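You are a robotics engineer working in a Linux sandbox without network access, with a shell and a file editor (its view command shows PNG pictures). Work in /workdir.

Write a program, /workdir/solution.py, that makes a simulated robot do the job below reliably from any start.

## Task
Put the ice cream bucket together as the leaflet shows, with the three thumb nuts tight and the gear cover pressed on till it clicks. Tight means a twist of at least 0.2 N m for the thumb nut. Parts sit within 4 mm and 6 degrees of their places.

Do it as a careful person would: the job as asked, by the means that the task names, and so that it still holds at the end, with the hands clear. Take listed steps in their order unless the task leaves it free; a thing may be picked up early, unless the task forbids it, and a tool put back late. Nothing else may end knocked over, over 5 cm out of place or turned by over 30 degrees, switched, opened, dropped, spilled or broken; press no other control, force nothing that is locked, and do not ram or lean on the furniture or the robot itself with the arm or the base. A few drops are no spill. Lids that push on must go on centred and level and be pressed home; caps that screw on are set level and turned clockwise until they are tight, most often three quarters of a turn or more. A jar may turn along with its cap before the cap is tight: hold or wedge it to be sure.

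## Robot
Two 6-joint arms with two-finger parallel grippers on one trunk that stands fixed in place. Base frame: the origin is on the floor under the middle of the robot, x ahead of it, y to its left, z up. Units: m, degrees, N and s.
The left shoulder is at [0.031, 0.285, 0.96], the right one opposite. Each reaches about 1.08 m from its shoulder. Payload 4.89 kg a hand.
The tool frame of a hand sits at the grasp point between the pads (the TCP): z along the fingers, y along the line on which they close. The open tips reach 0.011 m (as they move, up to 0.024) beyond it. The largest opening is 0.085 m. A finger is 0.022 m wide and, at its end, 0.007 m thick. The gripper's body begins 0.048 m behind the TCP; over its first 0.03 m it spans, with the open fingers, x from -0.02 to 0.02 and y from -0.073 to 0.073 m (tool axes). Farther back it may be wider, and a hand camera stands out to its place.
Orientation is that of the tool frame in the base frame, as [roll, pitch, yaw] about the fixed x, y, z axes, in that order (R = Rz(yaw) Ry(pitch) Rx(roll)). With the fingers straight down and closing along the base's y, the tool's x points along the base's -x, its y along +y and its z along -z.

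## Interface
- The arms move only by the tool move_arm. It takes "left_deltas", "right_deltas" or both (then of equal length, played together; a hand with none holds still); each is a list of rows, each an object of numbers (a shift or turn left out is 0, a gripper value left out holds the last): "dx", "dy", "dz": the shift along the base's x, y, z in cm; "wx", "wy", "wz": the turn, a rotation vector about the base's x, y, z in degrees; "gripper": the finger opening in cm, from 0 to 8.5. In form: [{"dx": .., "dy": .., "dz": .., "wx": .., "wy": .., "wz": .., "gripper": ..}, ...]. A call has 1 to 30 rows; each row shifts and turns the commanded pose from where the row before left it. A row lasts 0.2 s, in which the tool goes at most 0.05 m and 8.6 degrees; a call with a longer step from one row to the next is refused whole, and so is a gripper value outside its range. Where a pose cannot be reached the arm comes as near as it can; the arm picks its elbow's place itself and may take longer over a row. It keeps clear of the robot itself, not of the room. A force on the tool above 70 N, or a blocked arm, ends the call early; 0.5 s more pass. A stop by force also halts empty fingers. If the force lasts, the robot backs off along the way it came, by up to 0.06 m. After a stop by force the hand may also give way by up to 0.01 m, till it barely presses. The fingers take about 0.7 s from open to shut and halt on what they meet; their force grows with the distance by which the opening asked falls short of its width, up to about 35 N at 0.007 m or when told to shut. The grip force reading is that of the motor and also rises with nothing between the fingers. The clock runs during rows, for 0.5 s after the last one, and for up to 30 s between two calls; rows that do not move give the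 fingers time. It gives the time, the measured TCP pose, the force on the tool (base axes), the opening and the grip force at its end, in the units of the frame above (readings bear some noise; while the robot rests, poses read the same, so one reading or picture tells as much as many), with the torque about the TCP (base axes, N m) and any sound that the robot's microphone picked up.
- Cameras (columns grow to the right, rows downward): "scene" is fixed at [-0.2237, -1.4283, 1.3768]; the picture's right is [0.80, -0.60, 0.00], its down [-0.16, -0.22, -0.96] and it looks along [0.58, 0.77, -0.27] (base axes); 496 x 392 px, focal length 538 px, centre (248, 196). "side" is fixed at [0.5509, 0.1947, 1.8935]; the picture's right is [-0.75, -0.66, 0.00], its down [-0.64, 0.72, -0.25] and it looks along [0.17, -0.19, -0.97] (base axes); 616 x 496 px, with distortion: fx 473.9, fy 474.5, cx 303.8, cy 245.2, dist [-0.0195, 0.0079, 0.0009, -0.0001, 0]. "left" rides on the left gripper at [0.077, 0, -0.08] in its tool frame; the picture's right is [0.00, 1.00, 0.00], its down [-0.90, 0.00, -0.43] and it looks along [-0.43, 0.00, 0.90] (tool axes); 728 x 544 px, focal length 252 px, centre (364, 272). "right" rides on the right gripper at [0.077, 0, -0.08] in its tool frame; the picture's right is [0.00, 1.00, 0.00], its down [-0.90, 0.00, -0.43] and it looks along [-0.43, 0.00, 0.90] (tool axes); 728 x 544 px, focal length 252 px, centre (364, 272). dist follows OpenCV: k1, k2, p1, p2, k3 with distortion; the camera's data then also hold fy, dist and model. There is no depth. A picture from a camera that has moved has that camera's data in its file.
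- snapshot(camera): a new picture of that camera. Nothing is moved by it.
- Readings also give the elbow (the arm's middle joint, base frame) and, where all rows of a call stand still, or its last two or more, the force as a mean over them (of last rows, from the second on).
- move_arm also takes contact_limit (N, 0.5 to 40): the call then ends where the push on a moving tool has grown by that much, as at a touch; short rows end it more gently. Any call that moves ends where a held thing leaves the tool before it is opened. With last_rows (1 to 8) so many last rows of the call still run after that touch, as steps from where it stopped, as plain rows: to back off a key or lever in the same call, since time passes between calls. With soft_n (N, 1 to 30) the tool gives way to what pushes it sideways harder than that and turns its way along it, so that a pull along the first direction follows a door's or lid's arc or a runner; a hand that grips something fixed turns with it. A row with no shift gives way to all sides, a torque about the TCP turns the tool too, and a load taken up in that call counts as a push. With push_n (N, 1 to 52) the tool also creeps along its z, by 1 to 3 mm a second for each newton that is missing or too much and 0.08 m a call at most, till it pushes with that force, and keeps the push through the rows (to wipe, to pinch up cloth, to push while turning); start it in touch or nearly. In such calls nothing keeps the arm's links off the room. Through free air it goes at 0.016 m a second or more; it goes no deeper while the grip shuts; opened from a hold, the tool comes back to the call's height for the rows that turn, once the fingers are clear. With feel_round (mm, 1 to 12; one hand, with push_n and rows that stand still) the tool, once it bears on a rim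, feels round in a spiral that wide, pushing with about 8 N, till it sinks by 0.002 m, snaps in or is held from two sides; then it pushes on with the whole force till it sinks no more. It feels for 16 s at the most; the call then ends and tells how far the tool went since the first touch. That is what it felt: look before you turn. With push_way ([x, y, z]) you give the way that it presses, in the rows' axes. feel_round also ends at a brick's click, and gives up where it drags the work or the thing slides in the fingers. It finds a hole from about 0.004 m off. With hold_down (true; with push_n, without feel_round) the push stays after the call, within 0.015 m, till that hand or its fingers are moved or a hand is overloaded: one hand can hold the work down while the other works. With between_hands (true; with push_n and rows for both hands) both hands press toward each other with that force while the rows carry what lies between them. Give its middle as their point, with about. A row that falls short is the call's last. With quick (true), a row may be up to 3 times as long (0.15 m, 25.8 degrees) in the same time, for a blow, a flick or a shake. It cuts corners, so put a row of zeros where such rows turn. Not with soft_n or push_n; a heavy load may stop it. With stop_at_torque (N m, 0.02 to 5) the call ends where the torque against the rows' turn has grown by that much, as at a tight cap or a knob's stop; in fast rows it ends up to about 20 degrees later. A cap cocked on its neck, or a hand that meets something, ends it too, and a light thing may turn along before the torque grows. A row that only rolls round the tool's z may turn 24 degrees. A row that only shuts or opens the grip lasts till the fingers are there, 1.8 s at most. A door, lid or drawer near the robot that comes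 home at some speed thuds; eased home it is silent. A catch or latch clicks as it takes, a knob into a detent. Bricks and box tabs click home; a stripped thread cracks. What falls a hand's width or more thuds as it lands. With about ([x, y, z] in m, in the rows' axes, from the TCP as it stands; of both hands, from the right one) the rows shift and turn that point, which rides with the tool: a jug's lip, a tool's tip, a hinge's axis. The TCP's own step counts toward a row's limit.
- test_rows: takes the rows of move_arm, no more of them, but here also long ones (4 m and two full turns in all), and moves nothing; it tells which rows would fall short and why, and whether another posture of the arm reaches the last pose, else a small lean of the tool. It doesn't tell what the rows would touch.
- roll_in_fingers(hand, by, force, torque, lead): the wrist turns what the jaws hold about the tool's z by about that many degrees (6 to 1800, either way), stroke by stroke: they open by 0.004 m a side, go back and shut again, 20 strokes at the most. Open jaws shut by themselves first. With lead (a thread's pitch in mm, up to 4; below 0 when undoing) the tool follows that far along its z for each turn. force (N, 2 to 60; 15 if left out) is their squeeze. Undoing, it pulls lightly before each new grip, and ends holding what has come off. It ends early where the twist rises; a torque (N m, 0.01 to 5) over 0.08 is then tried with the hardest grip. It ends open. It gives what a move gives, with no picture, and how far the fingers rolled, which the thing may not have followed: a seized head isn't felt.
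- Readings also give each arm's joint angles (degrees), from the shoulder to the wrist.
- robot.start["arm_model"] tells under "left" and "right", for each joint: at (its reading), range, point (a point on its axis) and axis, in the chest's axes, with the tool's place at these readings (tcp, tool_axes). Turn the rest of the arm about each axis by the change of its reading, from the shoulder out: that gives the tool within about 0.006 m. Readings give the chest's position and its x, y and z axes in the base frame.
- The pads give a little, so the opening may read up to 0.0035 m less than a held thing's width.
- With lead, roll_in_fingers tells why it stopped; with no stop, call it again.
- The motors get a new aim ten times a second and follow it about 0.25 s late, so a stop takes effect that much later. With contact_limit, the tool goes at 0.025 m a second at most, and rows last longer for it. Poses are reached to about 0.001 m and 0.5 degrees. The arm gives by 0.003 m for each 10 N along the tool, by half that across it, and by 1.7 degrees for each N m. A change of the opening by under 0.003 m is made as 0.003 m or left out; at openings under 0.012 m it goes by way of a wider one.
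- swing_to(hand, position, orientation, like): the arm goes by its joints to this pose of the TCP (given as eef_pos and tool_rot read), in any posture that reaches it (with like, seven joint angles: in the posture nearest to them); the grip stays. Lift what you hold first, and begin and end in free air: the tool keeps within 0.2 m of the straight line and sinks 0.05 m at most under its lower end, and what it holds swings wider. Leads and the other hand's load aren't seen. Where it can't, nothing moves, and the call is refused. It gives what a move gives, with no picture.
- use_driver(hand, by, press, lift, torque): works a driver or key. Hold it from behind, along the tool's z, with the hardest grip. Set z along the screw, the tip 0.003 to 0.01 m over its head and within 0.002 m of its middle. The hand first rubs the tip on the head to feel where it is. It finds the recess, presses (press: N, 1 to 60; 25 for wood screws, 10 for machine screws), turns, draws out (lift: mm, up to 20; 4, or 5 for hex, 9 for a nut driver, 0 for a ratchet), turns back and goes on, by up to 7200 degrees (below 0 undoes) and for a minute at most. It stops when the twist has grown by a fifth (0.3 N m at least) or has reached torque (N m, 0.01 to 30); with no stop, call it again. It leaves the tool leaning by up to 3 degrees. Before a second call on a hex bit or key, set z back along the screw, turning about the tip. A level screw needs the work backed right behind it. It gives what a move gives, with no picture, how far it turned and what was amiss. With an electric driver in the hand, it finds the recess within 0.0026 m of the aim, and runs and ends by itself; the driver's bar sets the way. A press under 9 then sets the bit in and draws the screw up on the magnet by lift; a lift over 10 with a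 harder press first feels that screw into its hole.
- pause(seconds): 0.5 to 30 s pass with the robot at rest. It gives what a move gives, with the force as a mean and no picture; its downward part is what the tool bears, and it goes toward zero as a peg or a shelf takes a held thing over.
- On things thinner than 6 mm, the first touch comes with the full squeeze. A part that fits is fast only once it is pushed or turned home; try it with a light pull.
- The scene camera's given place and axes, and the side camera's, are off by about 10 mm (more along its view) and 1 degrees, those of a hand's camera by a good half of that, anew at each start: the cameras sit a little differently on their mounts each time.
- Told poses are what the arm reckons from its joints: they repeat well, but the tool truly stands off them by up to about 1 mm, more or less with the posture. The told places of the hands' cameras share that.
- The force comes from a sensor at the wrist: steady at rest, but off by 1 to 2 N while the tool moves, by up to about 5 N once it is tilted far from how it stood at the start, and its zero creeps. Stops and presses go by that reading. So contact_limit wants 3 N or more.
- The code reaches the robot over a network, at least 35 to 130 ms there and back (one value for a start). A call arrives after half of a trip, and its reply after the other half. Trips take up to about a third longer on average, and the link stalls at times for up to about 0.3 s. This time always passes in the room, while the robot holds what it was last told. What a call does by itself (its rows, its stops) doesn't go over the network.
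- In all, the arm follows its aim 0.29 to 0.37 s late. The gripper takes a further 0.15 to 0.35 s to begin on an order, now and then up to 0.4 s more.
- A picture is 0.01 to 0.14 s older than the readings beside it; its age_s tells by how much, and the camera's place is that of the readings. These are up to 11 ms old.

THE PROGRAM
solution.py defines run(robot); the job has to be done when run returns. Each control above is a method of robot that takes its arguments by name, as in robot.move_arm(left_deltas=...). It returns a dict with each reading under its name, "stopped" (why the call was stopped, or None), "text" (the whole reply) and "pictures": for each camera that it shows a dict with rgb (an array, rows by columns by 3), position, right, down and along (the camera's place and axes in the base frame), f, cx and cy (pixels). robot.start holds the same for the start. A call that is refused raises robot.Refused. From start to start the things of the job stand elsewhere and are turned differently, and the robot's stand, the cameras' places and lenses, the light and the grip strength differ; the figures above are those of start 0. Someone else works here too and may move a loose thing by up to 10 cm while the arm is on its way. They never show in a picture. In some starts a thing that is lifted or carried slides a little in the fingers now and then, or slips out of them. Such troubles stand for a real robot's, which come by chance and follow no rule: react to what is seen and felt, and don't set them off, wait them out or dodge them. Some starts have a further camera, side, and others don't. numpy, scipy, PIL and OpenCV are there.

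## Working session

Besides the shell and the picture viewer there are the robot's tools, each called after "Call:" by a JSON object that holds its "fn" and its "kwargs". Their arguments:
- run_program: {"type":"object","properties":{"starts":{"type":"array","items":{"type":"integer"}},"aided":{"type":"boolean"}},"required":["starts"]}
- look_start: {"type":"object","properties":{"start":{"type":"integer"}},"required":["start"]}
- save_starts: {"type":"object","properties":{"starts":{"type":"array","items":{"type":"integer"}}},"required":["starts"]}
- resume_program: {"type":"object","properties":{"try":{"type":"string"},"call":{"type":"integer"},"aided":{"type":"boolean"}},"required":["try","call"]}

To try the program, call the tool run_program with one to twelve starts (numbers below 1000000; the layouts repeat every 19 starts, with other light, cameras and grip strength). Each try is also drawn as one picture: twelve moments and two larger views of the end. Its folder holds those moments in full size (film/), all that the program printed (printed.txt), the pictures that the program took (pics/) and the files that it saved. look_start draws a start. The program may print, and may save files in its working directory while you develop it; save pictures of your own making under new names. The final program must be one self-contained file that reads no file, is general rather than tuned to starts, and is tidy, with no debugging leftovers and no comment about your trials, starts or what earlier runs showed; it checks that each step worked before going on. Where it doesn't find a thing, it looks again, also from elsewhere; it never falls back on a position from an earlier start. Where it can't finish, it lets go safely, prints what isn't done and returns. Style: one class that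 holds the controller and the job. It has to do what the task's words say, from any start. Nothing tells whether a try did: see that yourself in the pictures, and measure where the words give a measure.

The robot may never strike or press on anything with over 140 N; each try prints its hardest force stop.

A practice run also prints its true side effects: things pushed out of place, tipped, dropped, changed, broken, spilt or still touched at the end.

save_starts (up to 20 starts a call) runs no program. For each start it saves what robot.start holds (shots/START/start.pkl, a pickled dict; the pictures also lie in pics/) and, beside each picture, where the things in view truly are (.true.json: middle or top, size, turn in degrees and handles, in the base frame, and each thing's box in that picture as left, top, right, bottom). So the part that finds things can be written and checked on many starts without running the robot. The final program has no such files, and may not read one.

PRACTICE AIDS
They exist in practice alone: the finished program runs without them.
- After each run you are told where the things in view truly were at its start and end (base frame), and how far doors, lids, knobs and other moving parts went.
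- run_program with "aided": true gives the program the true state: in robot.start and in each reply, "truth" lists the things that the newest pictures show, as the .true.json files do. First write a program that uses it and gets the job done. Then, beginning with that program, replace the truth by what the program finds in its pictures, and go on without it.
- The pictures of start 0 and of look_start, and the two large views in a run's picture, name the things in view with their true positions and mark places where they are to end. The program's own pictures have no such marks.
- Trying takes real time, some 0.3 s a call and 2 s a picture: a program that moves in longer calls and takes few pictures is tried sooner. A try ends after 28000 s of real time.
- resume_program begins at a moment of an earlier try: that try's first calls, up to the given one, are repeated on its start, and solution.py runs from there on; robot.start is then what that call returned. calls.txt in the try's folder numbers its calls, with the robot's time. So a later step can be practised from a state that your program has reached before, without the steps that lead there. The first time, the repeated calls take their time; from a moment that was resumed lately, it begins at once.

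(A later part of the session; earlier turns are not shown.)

```bash
cd /workdir; sed -n 1,420p src/f_job.py
```

```text
# ---------------------------------------------------------------- the controller and the job

class Mishap(Exception):
    """A step went wrong in a way that a new try may mend; lost: a thing that is not where it was."""

    def __init__(self, text, lost=None):
        super().__init__(text)
        self.lost = lost


class Impasse(Exception):
    """The job can't go on."""


class Assembler:
    """Controls the robot and does the job: takes stock, brings the bucket within reach and fits part after part."""

    def __init__(self, robot):
        self.robot, self.now = robot, dict(robot.start)
        self.lenses = {}
        for hand in HANDS:
            told = inverse(self.tool(hand)) @ told_camera(robot.start['pictures'][hand])
            self.lenses[hand] = SimpleNamespace(told=told, mount=told.copy())
        self.hand = 'right'     # the hand at work; the other one waits aside
        self.load = None        # the thing in that hand, and its pose in the tool's frame
        self.things = []        # all that has been found
        self.built = []         # the bucket and what is fitted to it
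        self.table = None
        self.sounds = []
        self.taken = None       # the thing, hand and grip of the last pick
        self.failures = Counter()

    # ------------------------------------------------------------ moving

    def tool(self, hand=None):
        roll, pitch, yaw = self.now[f'{hand or self.hand}_tool_rot']
        return pose(self.now[f'{hand or self.hand}_eef_pos'], yaw, pitch, roll)

    def gap(self):
        return self.now[f'{self.hand}_finger_gap']

    def call(self, control, **arguments):
        """Runs a control and takes in its readings; gives why it stopped early, if it did."""
        try:
            reply = getattr(self.robot, control)(**arguments)
        except self.robot.Refused as refusal:
            raise Mishap(f'{control} was refused: {refusal}')
        self.now.update(reply)
        self.sounds += [line for line in reply['text'].splitlines() if line.startswith('heard')]
        if self.load:
            thing = self.load.thing
            self.relocate(thing, self.tool() @ self.load.pose)
            if self.gap() < 0.002 or 'left the tool' in (reply['stopped'] or ''):
                self.load = None
                self.relocate(thing, self.fallen(thing))
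                raise Mishap(f'the {thing.kind} slipped out of the fingers')
        return reply['stopped']

    def fallen(self, thing):
        """The pose that a thing would have after sinking straight down, onto its seat or the table."""
        if thing.kind in SEATS and self.over_bucket(thing.pose):
            over_seat = thing.pose[2, 3] - TABLE - SEATS[thing.kind].height
            if over_seat > -0.005:
                return raised(thing.pose, -over_seat)
        return raised(thing.pose, TABLE - skin_now(thing)[:, 2].min())

    def relocate(self, thing, place):
        """Notes a thing's new pose; what is fitted to the bucket goes along with it."""
        motion = place @ inverse(thing.pose)
        for part in self.built if thing.kind == 'bucket' else [thing]:
            part.pose = motion @ part.pose

    def follow(self, path, gap=None, **options):
        """Moves the hand through poses that are a row apart; tells whether it got to the end."""
        path = path + path[-1:] * SETTLING_ROWS
        for first in range(0, len(path), 30):
            some = path[first:first + 30]
            rows = [row_between(a, b) for a, b in zip([path[first - 1] if first else self.tool()] + some, some)]
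            if gap is not None:
                rows[0]['gripper'] = 100 * gap
            if self.call('move_arm', **{f'{self.hand}_deltas': rows}, **options):
                return False
        return True

    def move(self, goal, pace=0.02, **options):
        return self.follow(glide(self.tool(), goal, pace), **options)

    def grip(self, gap):
        self.call('move_arm', **{f'{self.hand}_deltas': [dict(gripper=100 * gap)]})

    def bulk(self, gap, load):
        """Points all over a hand and what it holds, in the tool's frame."""
        skin = hand_skin(round(gap * 1000))
        return np.r_[skin, carry(load.pose, SKINS[load.thing.kind])] if load else skin

    def room(self, hand, tool, bulk, spared=()):
        """The arm's least distance to the table and the things but the spared ones, and to the clutter."""
        balls = posture(hand, tool).balls
        points, radii = np.r_[carry(tool, bulk), balls], np.r_[np.zeros(len(bulk)), np.full(len(balls), 0.055)]
        least = min(0.04, 4 * (points[:, 2] - radii - TABLE).min() + 0.006)
        for thing in self.things:
            if least > -0.02 and thing not in spared:
                local = carry(inverse(thing.pose), points)
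                low, high = BOUNDS[thing.kind]
                near = np.maximum(low - local, local - high).max(1) - radii < least
                if near.any():
                    least = min(least, (distance_to(SOLIDS[thing.kind], local[near]) - radii[near]).min())
        if not self.table:
            return least, 0.04
        apart = np.maximum(on_map(self.table, self.table.apart, points), points[:, 2] - TABLE - CLUTTER_HEIGHT)
        return least, (apart - radii).min()

    def aloft(self, tool, bulk):
        """The pose raised so far that the bulk passes over everything on the table."""
        top = max([TABLE + 0.175] + [skin_now(thing)[:, 2].max() for thing in self.built])
        return raised(tool, max(0, top + 0.025 - carry(tool, bulk)[:, 2].min()))

    def routes(self, goal, bulk):
        """Lists of corners on ways to a pose, the plainest first."""
        start, stay = self.tool(), pose()
        steps = [pose(turn(UP, yaw) @ (0.05, 0, 0)) for yaw in range(0, 360, 60)]
        for leave, arrive in [(stay, stay), *product(steps, [stay]), *product([stay], steps)]:
            for extra in (0, 0.05, -0.06):
                a, b = leave @ start, arrive @ goal
                over = [raised(end, max(0, self.aloft(end, bulk)[2, 3] - end[2, 3] + extra)) for end in (a, b)]
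                yield [start, a, *over, b, goal]

    def path_by(self, corners):
        """Poses along a route that the arm can take in one posture, whichever way the wrist has to roll; or None."""
        for laps in (0, 1, -1):
            legs = [glide(a, b, 0.04, laps * (leg == 2))
                    for leg, (a, b) in enumerate(zip(corners, corners[1:])) if not np.allclose(a, b)]
            path = [drawn_in(self.hand, tool) for tool in chain(*legs)] or corners[-1:]
            postures = [posture(self.hand, tool) for tool in corners[:1] + path]
            widest_step = abs(np.diff([p.angles for p in postures], axis=0)).max()
            if all(p.reached for p in postures[1:]) and widest_step < 60:
                return path
        return None

    def travel(self, goal, gap=None):
        """Goes to a pose over the top of things, on the first route that leaves enough room."""
        hand, spared = self.hand, [self.load.thing] if self.load else []
        bulk = self.bulk(max(self.gap(), gap or 0), self.load)
        ends = [(end[:3, 3], np.array(self.room(hand, end, bulk, spared))) for end in (self.tool(), goal)]
        best, best_lack = None, math.inf
        for path in filter(None, map(self.path_by, self.routes(goal, bulk))):
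            lack = 0
            for tool in path:
                near_ends = [room + 0.25 * np.linalg.norm(tool[:3, 3] - end) for end, room in ends]
                wanted = np.minimum(0.025, np.min(near_ends, axis=0))
                room = self.room(hand, tool, bulk, spared)
                lack = max(lack, *(wanted - room), math.inf if room[0] < min(0.002, wanted[0] - 0.002) else 0)
            if lack < best_lack:
                best, best_lack = path, lack
            if lack < 0.004:
                break
        if best is None:
            raise Mishap('there is no clear way for the arm')
        if not self.follow([tool for a, b in zip([self.tool()] + best, best) for tool in glide(a, b, 0.048)], gap):
            raise Mishap('the arm was stopped on its way')

    def park(self):
        self.travel(pose(np.array([0.45, 0.5, 1.08]) * mirror(self.hand)) @ DOWN, WIDEST)

    def use(self, hand):
        if hand != self.hand:
            self.park()
            self.hand = hand

    # ------------------------------------------------------------ looking

    def view(self):
        picture = self.robot.snapshot(camera=self.hand)['pictures'][self.hand]
        return make_view(picture, self.hand, self.gap(), self.lenses[self.hand])

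    def survey(self, round_number):
        """Pictures of the whole table from both hands; each round takes them from other places."""
        views = []
        for hand in sorted(HANDS, key=lambda hand: hand == self.hand):
            self.use(hand)
            for x, y, z, yaw, tilt in SURVEY:
                place = np.array([x - 0.04 * round_number, y + (0, 0.1, -0.08)[round_number], z]) * mirror(hand)
                tool = pose(place, (yaw + 25 * round_number) * mirror(hand)[1], 180 - tilt)
                self.travel(drawn_in(hand, tool), WIDEST)
                views.append(self.view())
        return views

    def calibrate(self, views):
        """Finds the true mounts of the hands' cameras: first by the pads, then by the plainest things on the table."""
        lenses, marks = list(self.lenses.values()), []
        for hand in HANDS:
            find_pads([view for view in views if view.hand == hand])
        adjust(views, [], [], (3, 2, 2), lenses)
        sweep = new_sweep(views, *WORK_AREA)
        for kind in ('bucket', 'frame', 'can', 'lid', 'cover', 'gear'):
            marks += search(sweep, kind, marks, least=0)
        for _ in range(2):
            adjust(views, [standing(mark) for mark in marks], marks, (6, 5, 4, 3, 2, 2), lenses)

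    def take_stock(self):
        """Finds all parts, and what else stands on the table."""
        wanted = dict(bucket=1, frame=1, rest=1, can=1, lid=1, cover=1, dasher=1, gear=1, nut=3, crank=1)
        for round_number in range(3):
            views = self.survey(round_number)
            if not self.table:
                self.calibrate(views)
            sweep = new_sweep(views, *WORK_AREA)
            for kind in [kind for kind in wanted if wanted[kind]]:
                found = search(sweep, kind, self.things, wanted[kind], any_way_up=round_number > 0)
                self.things += found
                wanted[kind] -= len(found)
            missing = [kind for kind in wanted if wanted[kind] and kind != 'rest']
            if len(missing) < 4:
                bodies = [standing(thing, 3) for thing in self.things]
                adjust(views, bodies, self.things, (3, 2, 2, 1.5), list(self.lenses.values()))
                self.table = map_table(sweep, self.things)
            if not missing:
                self.built = self.loose('bucket')
                return
        raise Impasse(f'not found: {", ".join(missing)}')

    def loose(self, kind=None):
        return [thing for thing in self.things if kind in (None, thing.kind) and thing not in self.built]

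    def views_round(self, point, distance, height=None):
        """Goes round a point and gives view after view of it: from that height if there is room, else from aloft."""
        def clear(tool):
            room, apart = self.room(self.hand, tool, hand_skin(85))
            return posture(self.hand, tool).reached and room > 0.015 and apart > 0.01

        tools = []
        for step in range(5):
            facing = pose((*point[:2], TABLE), yaw_of(self.tool()) + 180 + 72 * step) @ DOWN
            lowest = facing @ pose((distance - CAMERA_AHEAD, 0, 0))
            tried = [raised(lowest, height or 0)] * bool(height) + [self.aloft(lowest, hand_skin(85))]
            tools += islice(filter(clear, (drawn_in(self.hand, tool) for tool in tried)), 1)
        while tools:
            roll = posture(self.hand, self.tool()).angles[5]
            tools.sort(key=lambda tool: abs(posture(self.hand, tool).angles[5] - 0.8 * roll))
            self.travel(tools.pop(0), WIDEST)
            yield self.view()

    def look(self, target=None):
        """Takes a picture and corrects by it what is known of the load, the assembly and the loose things near by."""
        view = self.view()
        if self.load:
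            self.fit_load(view)
        for thing in self.loose():
            if not (self.load and thing is self.load.thing):
                self.check(view, thing, thing is target)
        if self.over_bucket(view.tool) and camera_of(view)[2, 3] > TABLE + 0.19:
            self.fit_assembly(view)
        return view

    def over_bucket(self, place):
        return np.linalg.norm((place - self.built[0].pose)[:2, 3]) < 0.14

    def fit_load(self, view):
        """Measures how the load lies in the fingers, where it may have slid."""
        thing, axes = self.load.thing, view.tool[:3, :3]
        thing.pose = view.tool @ self.load.pose
        share, _ = refit([view], thing, self.things, (1.5, 1.5, 0.5), (1, 2, 1.5), axes)
        twist = (9 if thing.kind == 'crank' else 2, 15, 3)
        slid, slid_share = hunt([view], thing, self.things, (12, 1.5, 12), twist, axes, view.tool[:3, 3])
        if slid_share > max(0.4, share + (0.2 if thing.kind == 'nut' else 0.08)):
            thing.pose, share = slid, slid_share
        if share < 0.3:
            raise Mishap(f'the {thing.kind} does not show in the fingers as it should')
        if thing.kind == 'cover':
            thing.pose = thing.pose @ pose(yaw=slot_of([view], thing, []) or 0)
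        self.load.pose = inverse(view.tool) @ thing.pose

    def fit_assembly(self, view):
        """Measures where the bucket stands, with all that is fitted to it."""
        bucket = self.built[0]
        before = pose((*bucket.pose[:2, 3], TABLE), yaw_of(bucket.pose))
        self.relocate(bucket, bucket.pose @ pose(yaw=turn_of(view, bucket, self.things)))
        for widely in (False, True):
            if widely:
                lead = max(self.built, key=lambda thing: agreement([view], thing, self.things)[1])
                place = hunt([view], lead, self.things, (10, 10, 0.5), (0.1, 0.1, 4), np.eye(3), before[:3, 3])[0]
                self.relocate(bucket, place @ inverse(lead.pose) @ bucket.pose)
            group = body(self.built, (2, 2, 0.4), (0.15, 0.15, 1.5))
            group.before = pose((*bucket.pose[:2, 3], TABLE), yaw_of(bucket.pose))
            for widths in ((5, 3), (2, 2, 1.5)):
                adjust([view], [group], self.things, widths)
            rated = [agreement([view], thing, self.things) for thing in self.built]
            if sum(((0.35 if widely else 0.45) - share) * count for share, count in rated) < 15:
                return
            self.relocate(bucket, before)
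        raise Mishap('the bucket is not where it was', bucket)

    def check(self, view, thing, needed):
        """Makes sure that a loose thing in plain view is still there; follows it if it was moved."""
        seen = sightings([view], thing, self.things)
        if not seen or not needed and np.linalg.norm(middle_of(thing) - camera_of(view)[:3, 3]) > 0.33:
            return
        others = [other for other in self.things if other is not thing]
        guess = Thing(thing.kind, thing.pose)
        group = standing(guess, 2)
        for widths in ((5, 4, 3), (2, 2)):
            adjust([view], [group], others, widths)
        share, count = agreement([view], guess, others)
        if share < 0.5 and count > 30:
            leaning = thing.kind == 'crank' or tumbled(thing)
            twist = (2, 2, 4) if leaning else (0.1, 0.1, 3 if thing.kind in TURNED else 0.01)
            for place in [thing.pose] + [thing.pose @ NUT_OVERTURNED] * (thing.kind == 'nut' and needed):
                found = hunt([view], Thing(thing.kind, place), others, (5, 5, 0.5), twist, np.eye(3), middle_of(thing))
                guess.pose, share = max((guess.pose, share), found, key=itemgetter(1))
        before = Thing(thing.kind, thing.pose)
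        if share > 0.38:
            thing.pose = guess.pose if needed else thing.pose
        elif count > 30 and not self.search_near([view], thing) and needed and share < 0.28:
            raise Mishap(f'the {thing.kind} is not where it was', thing)
        shifted = np.linalg.norm(middle_of(thing) - middle_of(before)) > 0.008
        tipped = thing.pose[:3, 2] @ before.pose[:3, 2] < 0.8
        if (shifted or tipped) and not self.load:
            raise Mishap(f'the {thing.kind} does not lie as it did', thing)

    def suspects(self, views, thing, reach, least):
        """The poses round a thing's last known place at which the views seem to show it, the likeliest first."""
        middle = middle_of(thing)[:2]
        spread = reach + np.ptp(SKINS[thing.kind][:, :2]) / 2
        others = self.loose() if thing.kind == 'bucket' else [other for other in self.things if other is not thing]
        about_yaw = yaw_of(thing.pose) if thing.kind == 'bucket' else None
        sweep = new_sweep(views, middle - spread, middle + spread, others)
        return [found.pose for found in search(sweep, thing.kind, others, 3, least, about_yaw, any_way_up=True)
                if on_map(self.table, self.table.inside, middle_of(found)) > 0.004
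                and agreement(views, found, others)[1] > 25]

    def search_near(self, views, thing, reach=0.17):
        """Looks for a thing on the table, any way up; tells whether the views show it beyond doubt."""
        places = self.suspects(views, thing, reach, 0.52 if thing.kind == 'nut' else 0.45)
        if places:
            self.relocate(thing, places[0])
        return bool(places)

    def search_on_seat(self, views, thing):
        """Looks for a part that was let go over the bucket on or near its seat; tells whether it was found."""
        if thing.kind not in SEATS or not self.over_bucket(thing.pose) or skin_now(thing)[:, 2].min() < TABLE + 0.008:
            return False
        seat, rated = SEATS[thing.kind], []
        others = [other for other in self.things if other is not thing]
        for height in np.arange(0.003, min(seat.gates[0], 0.066), 0.012):
            place = pose((*thing.pose[:2, 3], TABLE + seat.height + height), yaw_of(thing.pose))
            twist = (10, 10, 8 if thing.kind in TURNED else 0.01)
            rated.append(hunt(views, Thing(thing.kind, place), others, (10, 10, 7), twist, np.eye(3), place[:3, 3]))
        place, share = max(rated, key=itemgetter(1))
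        if share > 0.45:
            thing.pose = place
        return share > 0.45

    def search_round(self, views, thing, reach, height=None):
        """Adds one view after another from round a thing's place, till they show it; tells whether they do."""
        for view in self.views_round(middle_of(thing), 0.11, height):
            views.append(view)
            if len(views) > 2 and (self.search_on_seat(views, thing) or self.search_near(views, thing, reach)):
                return True
        return False

    def find_again(self, thing):
        """Finds a thing anew: round where it was, else on the whole table, with a close look at all that is like it."""
        last, first_views = thing.pose, [self.view()]
        if self.search_round(first_views, thing, 0.17):
            return
        for views in chain([first_views], map(self.survey, range(3))):
            for place in self.suspects(views, thing, 0.55, 0.33):
                self.relocate(thing, place)
                if self.search_round([], thing, 0.02, 0.07 + np.ptp(SKINS[thing.kind], axis=0).max()):
                    return
                self.relocate(thing, last)
        raise Impasse(f'the {thing.kind} is lost')

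    def find_slot(self, cover):
        """Turns the cover's frame so that x points out of its slot; tells whether the slot was seen."""
        self.use(min(HANDS, key=lambda hand: posture(hand, raised(cover.pose, 0.2) @ DOWN).stretch))
        views = []
        for view in self.views_round(cover.pose[:3, 3], 0.19):
            self.check(view, cover, True)
            views.append(view)
            yaw = slot_of(views, cover, self.things)
            if yaw is not None:
                cover.pose = cover.pose @ pose(yaw=yaw)
                facing = self.aloft(cover.pose @ pose((0.09, 0, 0), 180) @ DOWN, hand_skin(85))
                if posture(self.hand, facing).reached and min(self.room(self.hand, facing, hand_skin(85))) > 0.015:
                    self.travel(facing)
                    yaw = slot_of([self.look(cover)], cover, self.things)
                    cover.pose = cover.pose @ pose(yaw=yaw or 0)
                return True
        return False

    # ------------------------------------------------------------ planning

    def fitted(self, kind):
        return next(thing for thing in self.built if thing.kind == kind)

    def seat_of(self, kind, stud=None, yaw=0):
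        """Where a part belongs, going by the parts that are already fitted."""
        seat, bucket = SEATS[kind], self.built[0].pose
        host = self.fitted(seat.host)
        place = host.pose[:3, 3] if host.kind == 'frame' else top_of(host)
        if stud is not None:
            place = carry(host.pose @ pose(yaw=stud), (STUD_CIRCLE / 1000, 0, 0.17))
        heading = yaw_of(host.pose if host.kind == 'frame' else bucket)
        return pose((*place[:2], bucket[2, 3] + seat.height), heading + yaw)

    def crowding(self, hand, tool, gap, *spared):
        """What it costs for an open hand to come to a pose among the other things, and to rise from it."""
        rooms = []
        for near in (tool, raised(tool, 0.04), backed(tool, 0.04)):
            rooms.append(self.room(hand, near, hand_skin(round(gap * 1000)), spared))
            if rooms[-1][0] < 0.002:
                return math.inf
        room, apart = np.min(rooms, axis=0)
        return 40 * max(0, 1 - room / 0.015) ** 2 + 1500 * max(0, 0.025 - apart)

    def best_carry(self, thing, goals, rise, most_tilt=180, spared=()):
        """The cheapest hand, grip and goal (of those given, with their costs) to take and set down a thing, or None."""
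```

```bash
cd /workdir; sed -n 420,860p src/f_job.py
```

```text
        """The cheapest hand, grip and goal (of those given, with their costs) to take and set down a thing, or None."""
        (how, grips), known = ways_to_hold(thing), {}

        def once(function, hand, tool, *more):
            key = (function.__name__, hand, (tool.round(4) + 0.0).tobytes())
            if key not in known:
                known[key] = function(hand, tool, *more)
            return known[key]

        picks = [(*effort(hand, thing.pose @ grip, 0.05), price + 6 * self.failures[thing, hand, grip.tobytes()],
                  hand, grip) for hand in HANDS for grip, price in grips if 180 - lean_of(grip) < most_tilt + 1]
        best, least = None, math.inf
        for cost, roll, price, hand, grip in sorted(picks, key=lambda pick: pick[0] + pick[2]):
            if cost + price + 12 >= least:
                break
            cost += price + self.crowding(hand, thing.pose @ grip, how.opening, thing, *spared)
            skin = carry(grip, hand_skin(round(how.release * 1000)))
            for extra, goal in goals:
                if cost + extra + 12 >= least:
                    break
                if (skin @ goal[2, :3]).min() + goal[2, 3] < TABLE:
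                    continue
                more, last_roll = once(effort, hand, goal @ grip, rise)
                total = cost + extra + more + 0.04 * abs(last_roll - roll)
                if total < least:
                    total += once(self.crowding, hand, goal @ grip, how.release, thing)
                if total < least:
                    best, least = SimpleNamespace(thing=thing, hand=hand, how=how, grip=grip, goal=goal), total
        return best

    def free_places(self, thing, ways, hands, keep_off=()):
        """Poses of a thing that lies in one of the ways on free spots within the hands' reach, with their costs."""
        taken = [skin_now(other) for other in self.things if other is not thing] + list(keep_off)
        from_any, from_tall = (distances_from(footprints(self.table, [points[points[:, 2] > z] for points in taken]))
                               for z in (0, TABLE + 0.07))
        spots = grid_of(*[np.arange(low, high, 0.025) for low, high in zip(*WORK_AREA)], [TABLE])
        over = UP * (HOLDS[thing.kind].height + 0.1)
        able = np.array([sum(reaches(hand, spot + over) for hand in hands) for spot in spots])
        spots, able, costs = spots[able > 0], able[able > 0], []
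        for way in ways:
            feet = spots[:, None] + carry(way, SKINS[thing.kind][::1 + len(SKINS[thing.kind]) // 100])
            near, tall, edge, clutter = (on_map(self.table, values, feet).min(1)
                                         for values in (from_any, from_tall, self.table.inside, self.table.apart))
            cost = 500 * np.max([0.045 - near, 0.075 - tall, 0.085 - edge, 0 * near], axis=0) - 5 * able
            cost += 40 * np.linalg.norm((spots - middle_of(thing))[:, :2], axis=1) + 10
            costs.append(np.where((near > 0.015) & (edge > 0.025) & (clutter > 0.09), cost, math.inf))
        order = np.argsort(np.min(costs, axis=0))
        places = [(cost[index], pose(spots[index]) @ way) for index in np.r_[order[:8], order[8:60:4]]
                  for way, cost in zip(ways, costs) if cost[index] < math.inf]
        if tumbled(thing):
            places = [(cost + 1500 * drop, raised(place, drop)) for cost, place in places for drop in (0.004, 0.012)]
        return sorted(places, key=itemgetter(0))

    def can_take(self, thing, place, holds):
        """Whether a thing that lay at that pose could be taken with one of the hands and grips."""
        return any(effort(hand, place @ grip, 0.05)[0] < math.inf
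                   and self.crowding(hand, place @ grip, HOLDS[thing.kind].opening, thing) < 40 for hand, grip in holds)

    def plan_shift(self, thing, holds=(), keep_off=(), turns=ROUND, spared=()):
        """The best carry of a loose thing to a free spot, or None.  It is to lie there as near to upright as it can,
        and if it may be, so that it can be taken with one of the holds."""
        for ways in ways_to_set_down(thing, turns):
            places = self.free_places(thing, ways, list(dict(holds)) or HANDS, keep_off)
            handy = [(cost, place) for cost, place in places
                     if lean_of(place) < 35 and self.can_take(thing, place, holds)]
            for goals in filter(None, (handy, places)):
                plan = self.best_carry(thing, goals, 0.05, spared=spared)
                if plan:
                    return plan
        return None

    def workplace(self, stuck, shunned):
        """The easiest track that brings the bucket within reach and off the shunned points, and what is in its way."""
        bucket, rated = self.built[0].pose, []
        for shift in grid_of(np.arange(-14, 5) * 0.02, np.arange(-10, 11) * 0.02, [0]):
            place, length = pose(shift) @ bucket, np.linalg.norm(shift)
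            cost = awkwardness(place)
            if (distance_to(SOLIDS['bucket'], carry(inverse(place), shunned)) < 0.02).any():
                continue
            if cost < math.inf and (not length or on_map(self.table, self.table.inside, place[:3, 3]) > 0.105):
                track = bucket[:3, 3] + np.outer(np.linspace(0, 1, 12), shift)
                in_way = [thing for thing in self.loose() if length and in_the_way(thing, track)]
                cost += sum(math.inf if thing.kind == 'rest' or thing is stuck else
                            1.2 if thing.kind in ('nut', 'gear') else 2 for thing in in_way)
                apart = on_map(self.table, self.table.apart, place[:3, 3])
                cost += 1.5 * (length > 0) + 8 * length + 60 * max(0, 0.21 - apart)
                if cost < math.inf:
                    rated.append((cost, track, in_way))
        if not rated:
            raise Impasse('the bucket can not be brought within reach')
        return min(rated, key=itemgetter(0))[1:]

    # ------------------------------------------------------------ handling

    def take(self, plan):
        """Closes the hand on a thing, looking at it again and again on the way down."""
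        thing, how = plan.thing, plan.how
        self.use(plan.hand)
        self.taken = (thing, plan.hand, plan.grip.tobytes())
        over = self.aloft(backed(thing.pose @ plan.grip, 0.05), self.bulk(how.opening, None))
        self.travel(drawn_in(self.hand, over), how.opening)
        self.look(thing)
        self.travel(backed(thing.pose @ plan.grip, 0.05))
        self.look(thing)
        for _ in range(2):
            if not self.move(thing.pose @ plan.grip, 0.005, contact_limit=6):
                raise Mishap(f'the hand met something on its way to the {thing.kind}')
            self.look(thing)
            if np.linalg.norm(difference(thing.pose @ plan.grip, self.tool())[:3]) < 0.0015:
                break
        self.grip(0)
        if not max(0.002, how.width - 0.006) < self.gap() < how.width + 0.006:
            raise Mishap(f'the fingers did not close on the {thing.kind}')
        held = inverse(self.tool()) @ thing.pose
        self.load = SimpleNamespace(thing=thing, how=how, pose=pose((0, -carry(held, plan.grip[:3, 3])[1], 0)) @ held)

    def lift(self, height=0.05):
        self.move(drawn_in(self.hand, raised(self.tool(), height)), 0.012)
        self.look()

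    def holding_at(self, place):
        """The tool's pose that puts the load at a pose."""
        return place @ inverse(self.load.pose)

    def let_go(self):
        """Opens the fingers and draws them straight back off the thing."""
        gap = self.load.how.release if self.load else self.gap() + 0.014
        self.load = None
        self.grip(min(WIDEST, max(gap, 0.022)))
        self.move(drawn_in(self.hand, backed(self.tool(), 0.045)), 0.012)

    def set_down(self, place):
        """Lowers the load onto the table till it is felt to stand, and lets go."""
        self.travel(self.holding_at(raised(place, 0.04)))
        self.look()
        self.move(self.holding_at(raised(place, 0.008)), 0.005, contact_limit=5)
        self.move(self.holding_at(raised(place, -0.008)), 0.002, contact_limit=4)
        thing = self.load.thing
        if thing.pose[2, 3] > place[2, 3] + 0.009:
            raise Mishap(f'the {thing.kind} met something on its way down')
        self.let_go()
        thing.pose = place
        thing.pose = self.fallen(thing)
        self.look(thing)

    def shift(self, plan):
        self.attend(plan.thing, lambda: (self.take(plan), self.lift(), self.set_down(plan.goal)))

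    def shift_aside(self, thing, holds=(), keep_off=(), turns=ROUND):
        """Carries a loose thing to a free spot; if it can't be taken, moves a neighbour that hinders the hand."""
        plan = self.plan_shift(thing, holds, keep_off, turns)
        if plan:
            return self.shift(plan)
        near = [other for other in self.loose() + self.built[:1] if other is not thing and other.kind != 'rest']
        near.sort(key=lambda other: distance_from(other, [middle_of(thing)]))
        for group in [[other] for other in near[:3]] + [near[:2], near[:3], near]:
            wished = self.plan_shift(thing, holds, keep_off, turns, group + self.built * (self.built[0] in group))
            if not wished:
                continue
            tool = thing.pose @ wished.grip
            arm = np.r_[carry(tool, hand_skin(85)), posture(wished.hand, tool).balls[:5], skin_now(thing)]
            for other in sorted(group, key=lambda other: distance_from(other, arm)):
                with suppress(Impasse):
                    if other.kind == 'bucket' and self.bring_bucket_near(thing, arm[::5]):
                        return
                plan = other.kind != 'bucket' and self.plan_shift(other, (), [*keep_off, arm, skin_now(other)])
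                if plan:
                    return self.shift(plan)
        raise Impasse(f'the {thing.kind} is out of reach')

    def attend(self, thing, action):
        """Does something with a thing; after a mishap, gets the hand free and finds things again."""
        try:
            action()
            return
        except Mishap as mishap:
            print(f'{mishap}; trying again')
            self.failures[self.taken] += 1
            lost = mishap.lost
        for _ in range(3):
            try:
                self.free_hand()
                for some in [thing] if lost is None or lost is thing else [lost, thing]:
                    self.find_again(some)
                return
            except Mishap as mishap:
                print(f'{mishap}; looking again')
        raise Impasse(f'the hand does not get back to the {thing.kind}')

    def free_hand(self):
        """Sets down what the hand holds, right where it is or else on a free spot, and draws back."""
        if self.load and self.load.thing.kind != 'bucket':
            thing = self.load.thing
            below = Thing(thing.kind, self.fallen(thing))
            others = [other for other in self.loose() if other is not thing]
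            try:
                if self.over_bucket(thing.pose) or any(overlap(below, other) for other in others):
                    return self.put_away()
            except Mishap as mishap:
                print(mishap)
            if self.load:
                self.move(raised(self.tool(), TABLE - self.tool()[2, 3]), 0.004, contact_limit=4)
        self.let_go()

    def put_away(self):
        """Sets what the hand holds back on the table."""
        thing, grip = self.load.thing, inverse(self.load.pose)
        clear = self.aloft(self.tool(), self.bulk(self.gap(), self.load))
        self.move(drawn_in(self.hand, clear), 0.005, contact_limit=12)
        for ways in ways_to_set_down(thing, ROUND):
            rated = [(cost + effort(self.hand, place @ grip, 0.05)[0], place)
                     for cost, place in self.free_places(thing, ways, [self.hand])]
            for cost, place in sorted(rated, key=itemgetter(0)):
                if cost < math.inf and self.crowding(self.hand, place @ grip, self.load.how.release, thing) < 40:
                    return self.set_down(place)
        raise Mishap(f'there is no free spot for the {thing.kind}')

    # ------------------------------------------------------------ the steps of the job

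    def bring_bucket_near(self, stuck=None, shunned=np.zeros((0, 3))):
        """Clears the way and pulls the bucket to where the hands get at all of it; tells whether that was needed."""
        bucket = self.built[0]
        for count in range(12):
            track, in_way = self.workplace(stuck, shunned)
            if np.allclose(track[0], track[-1]):
                return count > 0
            if in_way:
                ring = np.array([turn(UP, yaw) @ (0.135, 0, 0) for yaw in ROUND])
                self.shift_aside(in_way[0], keep_off=[(track[:, None] + ring).reshape(-1, 3)])
            else:
                self.attend(bucket, lambda: self.pull_bucket(track[-1] - track[0]))
        raise Impasse('the bucket could not be brought within reach')

    def pull_bucket(self, shift):
        """Takes the bucket by the side of its rim that leads, and slides it over the table."""
        bucket, how, rated = self.built[0], HOLDS['bucket'], []
        for hand in HANDS:
            for grip, tilt in upright_grips('bucket'):
                tool = bucket.pose @ grip
                lead = unit((tool[:3, 3] - bucket.pose[:3, 3])[:2]) @ unit(shift[:2])
                cost = sum(effort(hand, end, 0.05)[0] for end in (tool, pose(shift) @ tool))
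                if lead > 0.5 and tilt <= 30 and cost < math.inf:
                    cost += tilt + 150 * (1 - lead) + self.crowding(hand, tool, how.opening, bucket)
                    cost += sum(self.crowding(hand, pose(share * shift) @ tool, how.opening, *self.built)
                                for share in (0.5, 1))
                    rated.append((cost, SimpleNamespace(thing=bucket, hand=hand, how=how, grip=grip)))
        cost, plan = min(rated, key=itemgetter(0), default=(math.inf, None))
        if cost == math.inf:
            raise Impasse('the bucket can not be taken by its rim')
        self.take(plan)
        pulled = self.move(pose(shift) @ self.tool(), 0.005, contact_limit=25)
        self.let_go()
        if not pulled:
            raise Mishap('the bucket met something')
        self.find_again(bucket)

    def line_up(self, place):
        """Brings the load to a pose that is given anew after each look; tells whether it met nothing."""
        for _ in range(3):
            if not self.move(self.holding_at(place()), 0.005, contact_limit=5):
                return False
            self.look()
            off = difference(place(), self.load.thing.pose)
            if np.linalg.norm(off[:2]) < 0.0004 and np.linalg.norm(off[3:]) < 0.008:
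                break
        return True

    def insert(self, stud, yaw):
        """Lowers the load onto its seat, lining it up by sight wherever the way gets narrow."""
        thing, kind = self.load.thing, self.load.thing.kind
        part = SEATS[kind]

        def over_seat(height):
            place = raised(self.seat_of(kind, stud, yaw), height)
            if kind in ('lid', 'frame') and height >= part.gates[0]:
                place[:2, 3] = top_of(self.fitted('dasher'))[:2]
            return place

        def height_left():
            return thing.pose[2, 3] - over_seat(part.proud)[2, 3]

        self.travel(self.holding_at(over_seat(part.gates[0] + 0.025)))
        self.look()
        for attempt in range(3):
            if all(self.line_up(lambda: over_seat(gate)) for gate in part.gates):
                self.sink(over_seat, part.gates[-1], part.proud)
            if attempt and height_left() > 0.003:
                self.call('move_arm', **{f'{self.hand}_deltas': [{}] * 3}, push_n=7, feel_round=3, push_way=[0, 0, -1])
                self.move(raised(self.tool(), -height_left() - 0.003), 0.003, contact_limit=5)
            if height_left() < 0.003:
                return
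            self.move(raised(self.tool(), part.gates[0] + 0.004 - part.proud - height_left()), 0.005, contact_limit=15)
            self.look()
        raise Mishap(f'the {kind} does not go in')

    def sink(self, over_seat, gate, proud):
        """The last stretch down: slowly through the gate and onto the seat."""
        heights = [gate]
        while heights[-1] > proud - 0.004:
            heights.append(heights[-1] - (0.005 if gate - 0.008 > heights[-1] > proud + 0.008 else 0.002))
        self.follow([self.holding_at(over_seat(height)) for height in heights[1:]], contact_limit=5)

    def sits(self, thing, stud, proud):
        """Whether a part is thought to be on its seat, at most so much too high."""
        seat = self.seat_of(thing.kind, stud)
        off = (thing.pose - seat)[:3, 3]
        askew = abs(wrap(yaw_of(thing.pose) - yaw_of(seat))) if SEATS[thing.kind].yaws == (0,) else 0
        in_place = np.linalg.norm(off[:2]) < 0.0035 and -0.003 < off[2] < proud + 0.003
        return in_place and max(askew, lean_of(thing.pose)) < 5

    def confirm(self, thing, stud):
        """Measures a part and the assembly from two sides, and makes sure that it sits where it belongs."""
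        views = list(islice(self.views_round(thing.pose[:3, 3], 0.1), 2))
        on_bucket = inverse(self.built[0].pose) @ thing.pose
        for view in views:
            self.fit_assembly(view)
        thing.pose = self.built[0].pose @ on_bucket
        share, _ = refit(views, thing, self.things, 2, (2, 2, 2 if thing.kind in TURNED else 0.01))
        if share < 0.35 or not self.sits(thing, stud, 0):
            raise Mishap(f'the {thing.kind} does not sit right')

    def come_down_on(self, place, gap, thing):
        """Brings the handier hand, fingers straight down, to just over a pose; gives the tool's pose in that frame."""
        rated = [(effort(hand, place @ grip, 0.04)[0] + 5 * (hand != self.hand)
                  + self.crowding(hand, place @ grip, gap, thing), hand, grip)
                 for hand in HANDS for grip in (pose(yaw=yaw) @ DOWN for yaw in ROUND)]
        cost, hand, grip = min(rated, key=itemgetter(0))
        if cost == math.inf:
            raise Impasse(f'no hand gets at the {thing.kind}')
        self.use(hand)
        self.travel(raised(place @ grip, 0.035), gap)
        self.look()
        return grip

    def tighten(self, nut, stud):
        """Rolls a nut down its stud, between the fingers, till the twist has risen."""
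        def grip_place():
            seat = self.seat_of('nut', stud)
            return raised(seat, nut.pose[2, 3] - seat[2, 3] + HOLDS['nut'].height + tip_reach(HOLDS['nut'].width))

        centred = np.linalg.norm((self.tool() - grip_place())[:3, 3] * (1, 1, 0.4)) < 0.0012
        if not (self.load and centred and lean_of(self.tool()) > 178.5):
            self.let_go()
            grip = self.come_down_on(grip_place(), HOLDS['nut'].opening, nut)
            if not self.move(grip_place() @ grip, 0.005, contact_limit=6):
                raise Mishap('the hand met something on its way to the nut')
        self.load, top = None, self.tool()[2, 3]
        for count in range(5):
            stopped = self.call('roll_in_fingers', hand=self.hand, by=1080, lead=NUT_PITCH, torque=NUT_TORQUE)
            if stopped and 'torque' in stopped:
                nut.pose = self.seat_of('nut', stud)
                return self.let_go()
            if stopped or self.tool()[2, 3] > top + 0.0007 - 0.001 * count:
                break
        raise Mishap('the nut does not get tight')

    def press_home(self, cover):
        """Turns the held cover true and presses it down till it clicks; the finger tips come to bear on its top."""
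        self.look()
        askew = wrap(yaw_of(self.seat_of('cover')) - yaw_of(cover.pose))
        if abs(askew) > 1.5 and not self.clicked():
            self.move(self.holding_at(cover.pose @ pose(yaw=askew)), stop_at_torque=0.3)
        for force in (28, 40):
            if not self.clicked():
                self.call('move_arm', **{f'{self.hand}_deltas': [{}] * 12}, push_n=force)
        if not self.clicked():
            raise Mishap('the cover did not click')
        self.look()
        cover.pose[2, 3] = self.seat_of('cover')[2, 3]
        self.load = None
        self.move(raised(self.tool(), 0.004), 0.002, gap=HOLDS['cover'].release)

    def clicked(self):
        return any('snap' in sound or 'click' in sound for sound in self.sounds)

    def fit(self, thing, stud):
        """One try at fitting a part; if no grip serves for both taking and fitting it, it is brought nearer first."""
        kind, part = thing.kind, SEATS[thing.kind]
        if not self.sits(thing, stud, part.proud) or kind == 'cover' and not self.clicked():
            seats = [(0, self.seat_of(kind, stud, yaw)) for yaw in part.yaws]
            seat, rise = seats[0][1], part.gates[0] + 0.03
            holds = seating_holds(kind, seat, rise)
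            if kind == 'cover' and (tumbled(thing) or not (self.over_bucket(thing.pose) or self.find_slot(thing))):
                return self.shift_aside(thing, holds, turns=ROUND if tumbled(thing) else ROUND[10:15])
            plan = self.best_carry(thing, seats, rise, part.tilt)
            if not plan:
                return self.shift_aside(thing, holds)
            self.take(plan)
            self.lift(max(0.05, (seat[2, 3] + part.gates[0] - thing.pose[2, 3]) * self.over_bucket(thing.pose)))
            self.sounds.clear()
            self.insert(stud, yaw_of(plan.goal) - yaw_of(seat))
            if kind == 'cover':
                self.press_home(thing)
            if kind != 'nut':
                self.let_go()
        if kind == 'nut':
            self.tighten(thing, stud)
        self.confirm(thing, stud)
        self.built.append(thing)

    def install(self, kind, stud):
        """Tries to fit the nearest loose part of a kind till one is confirmed in its place."""
        count = len(self.built)
        for _ in range(16):
            if awkwardness(self.built[0].pose, 0) == math.inf:
                self.bring_bucket_near()
            seat = self.seat_of(kind, stud)
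            thing = min(self.loose(kind), key=lambda thing: np.linalg.norm((thing.pose - seat)[:3, 3]))
            self.attend(thing, lambda: self.fit(thing, stud))
            if len(self.built) > count:
                return
        raise Impasse(f'the {kind} could not be fitted')

    def work(self):
        """Does the whole job; whatever ends it, the hands are left empty and clear of the work."""
        try:
            self.take_stock()
            self.bring_bucket_near()
            for kind, stud in STEPS:
                self.install(kind, stud)
                print(f'{kind} fitted')
        except Exception as trouble:
            left = ', '.join(kind for kind, _ in STEPS[max(0, len(self.built) - 1):])
            print(f'{trouble}. Not done: {left}')
        try:
            if self.load or self.tool()[2, 3] < TABLE + 0.2:
                self.free_hand()
            self.park()
        except Mishap as mishap:
            print(f'{mishap}; the hand stays where it is')


def run(robot):
    Assembler(robot).work()
```

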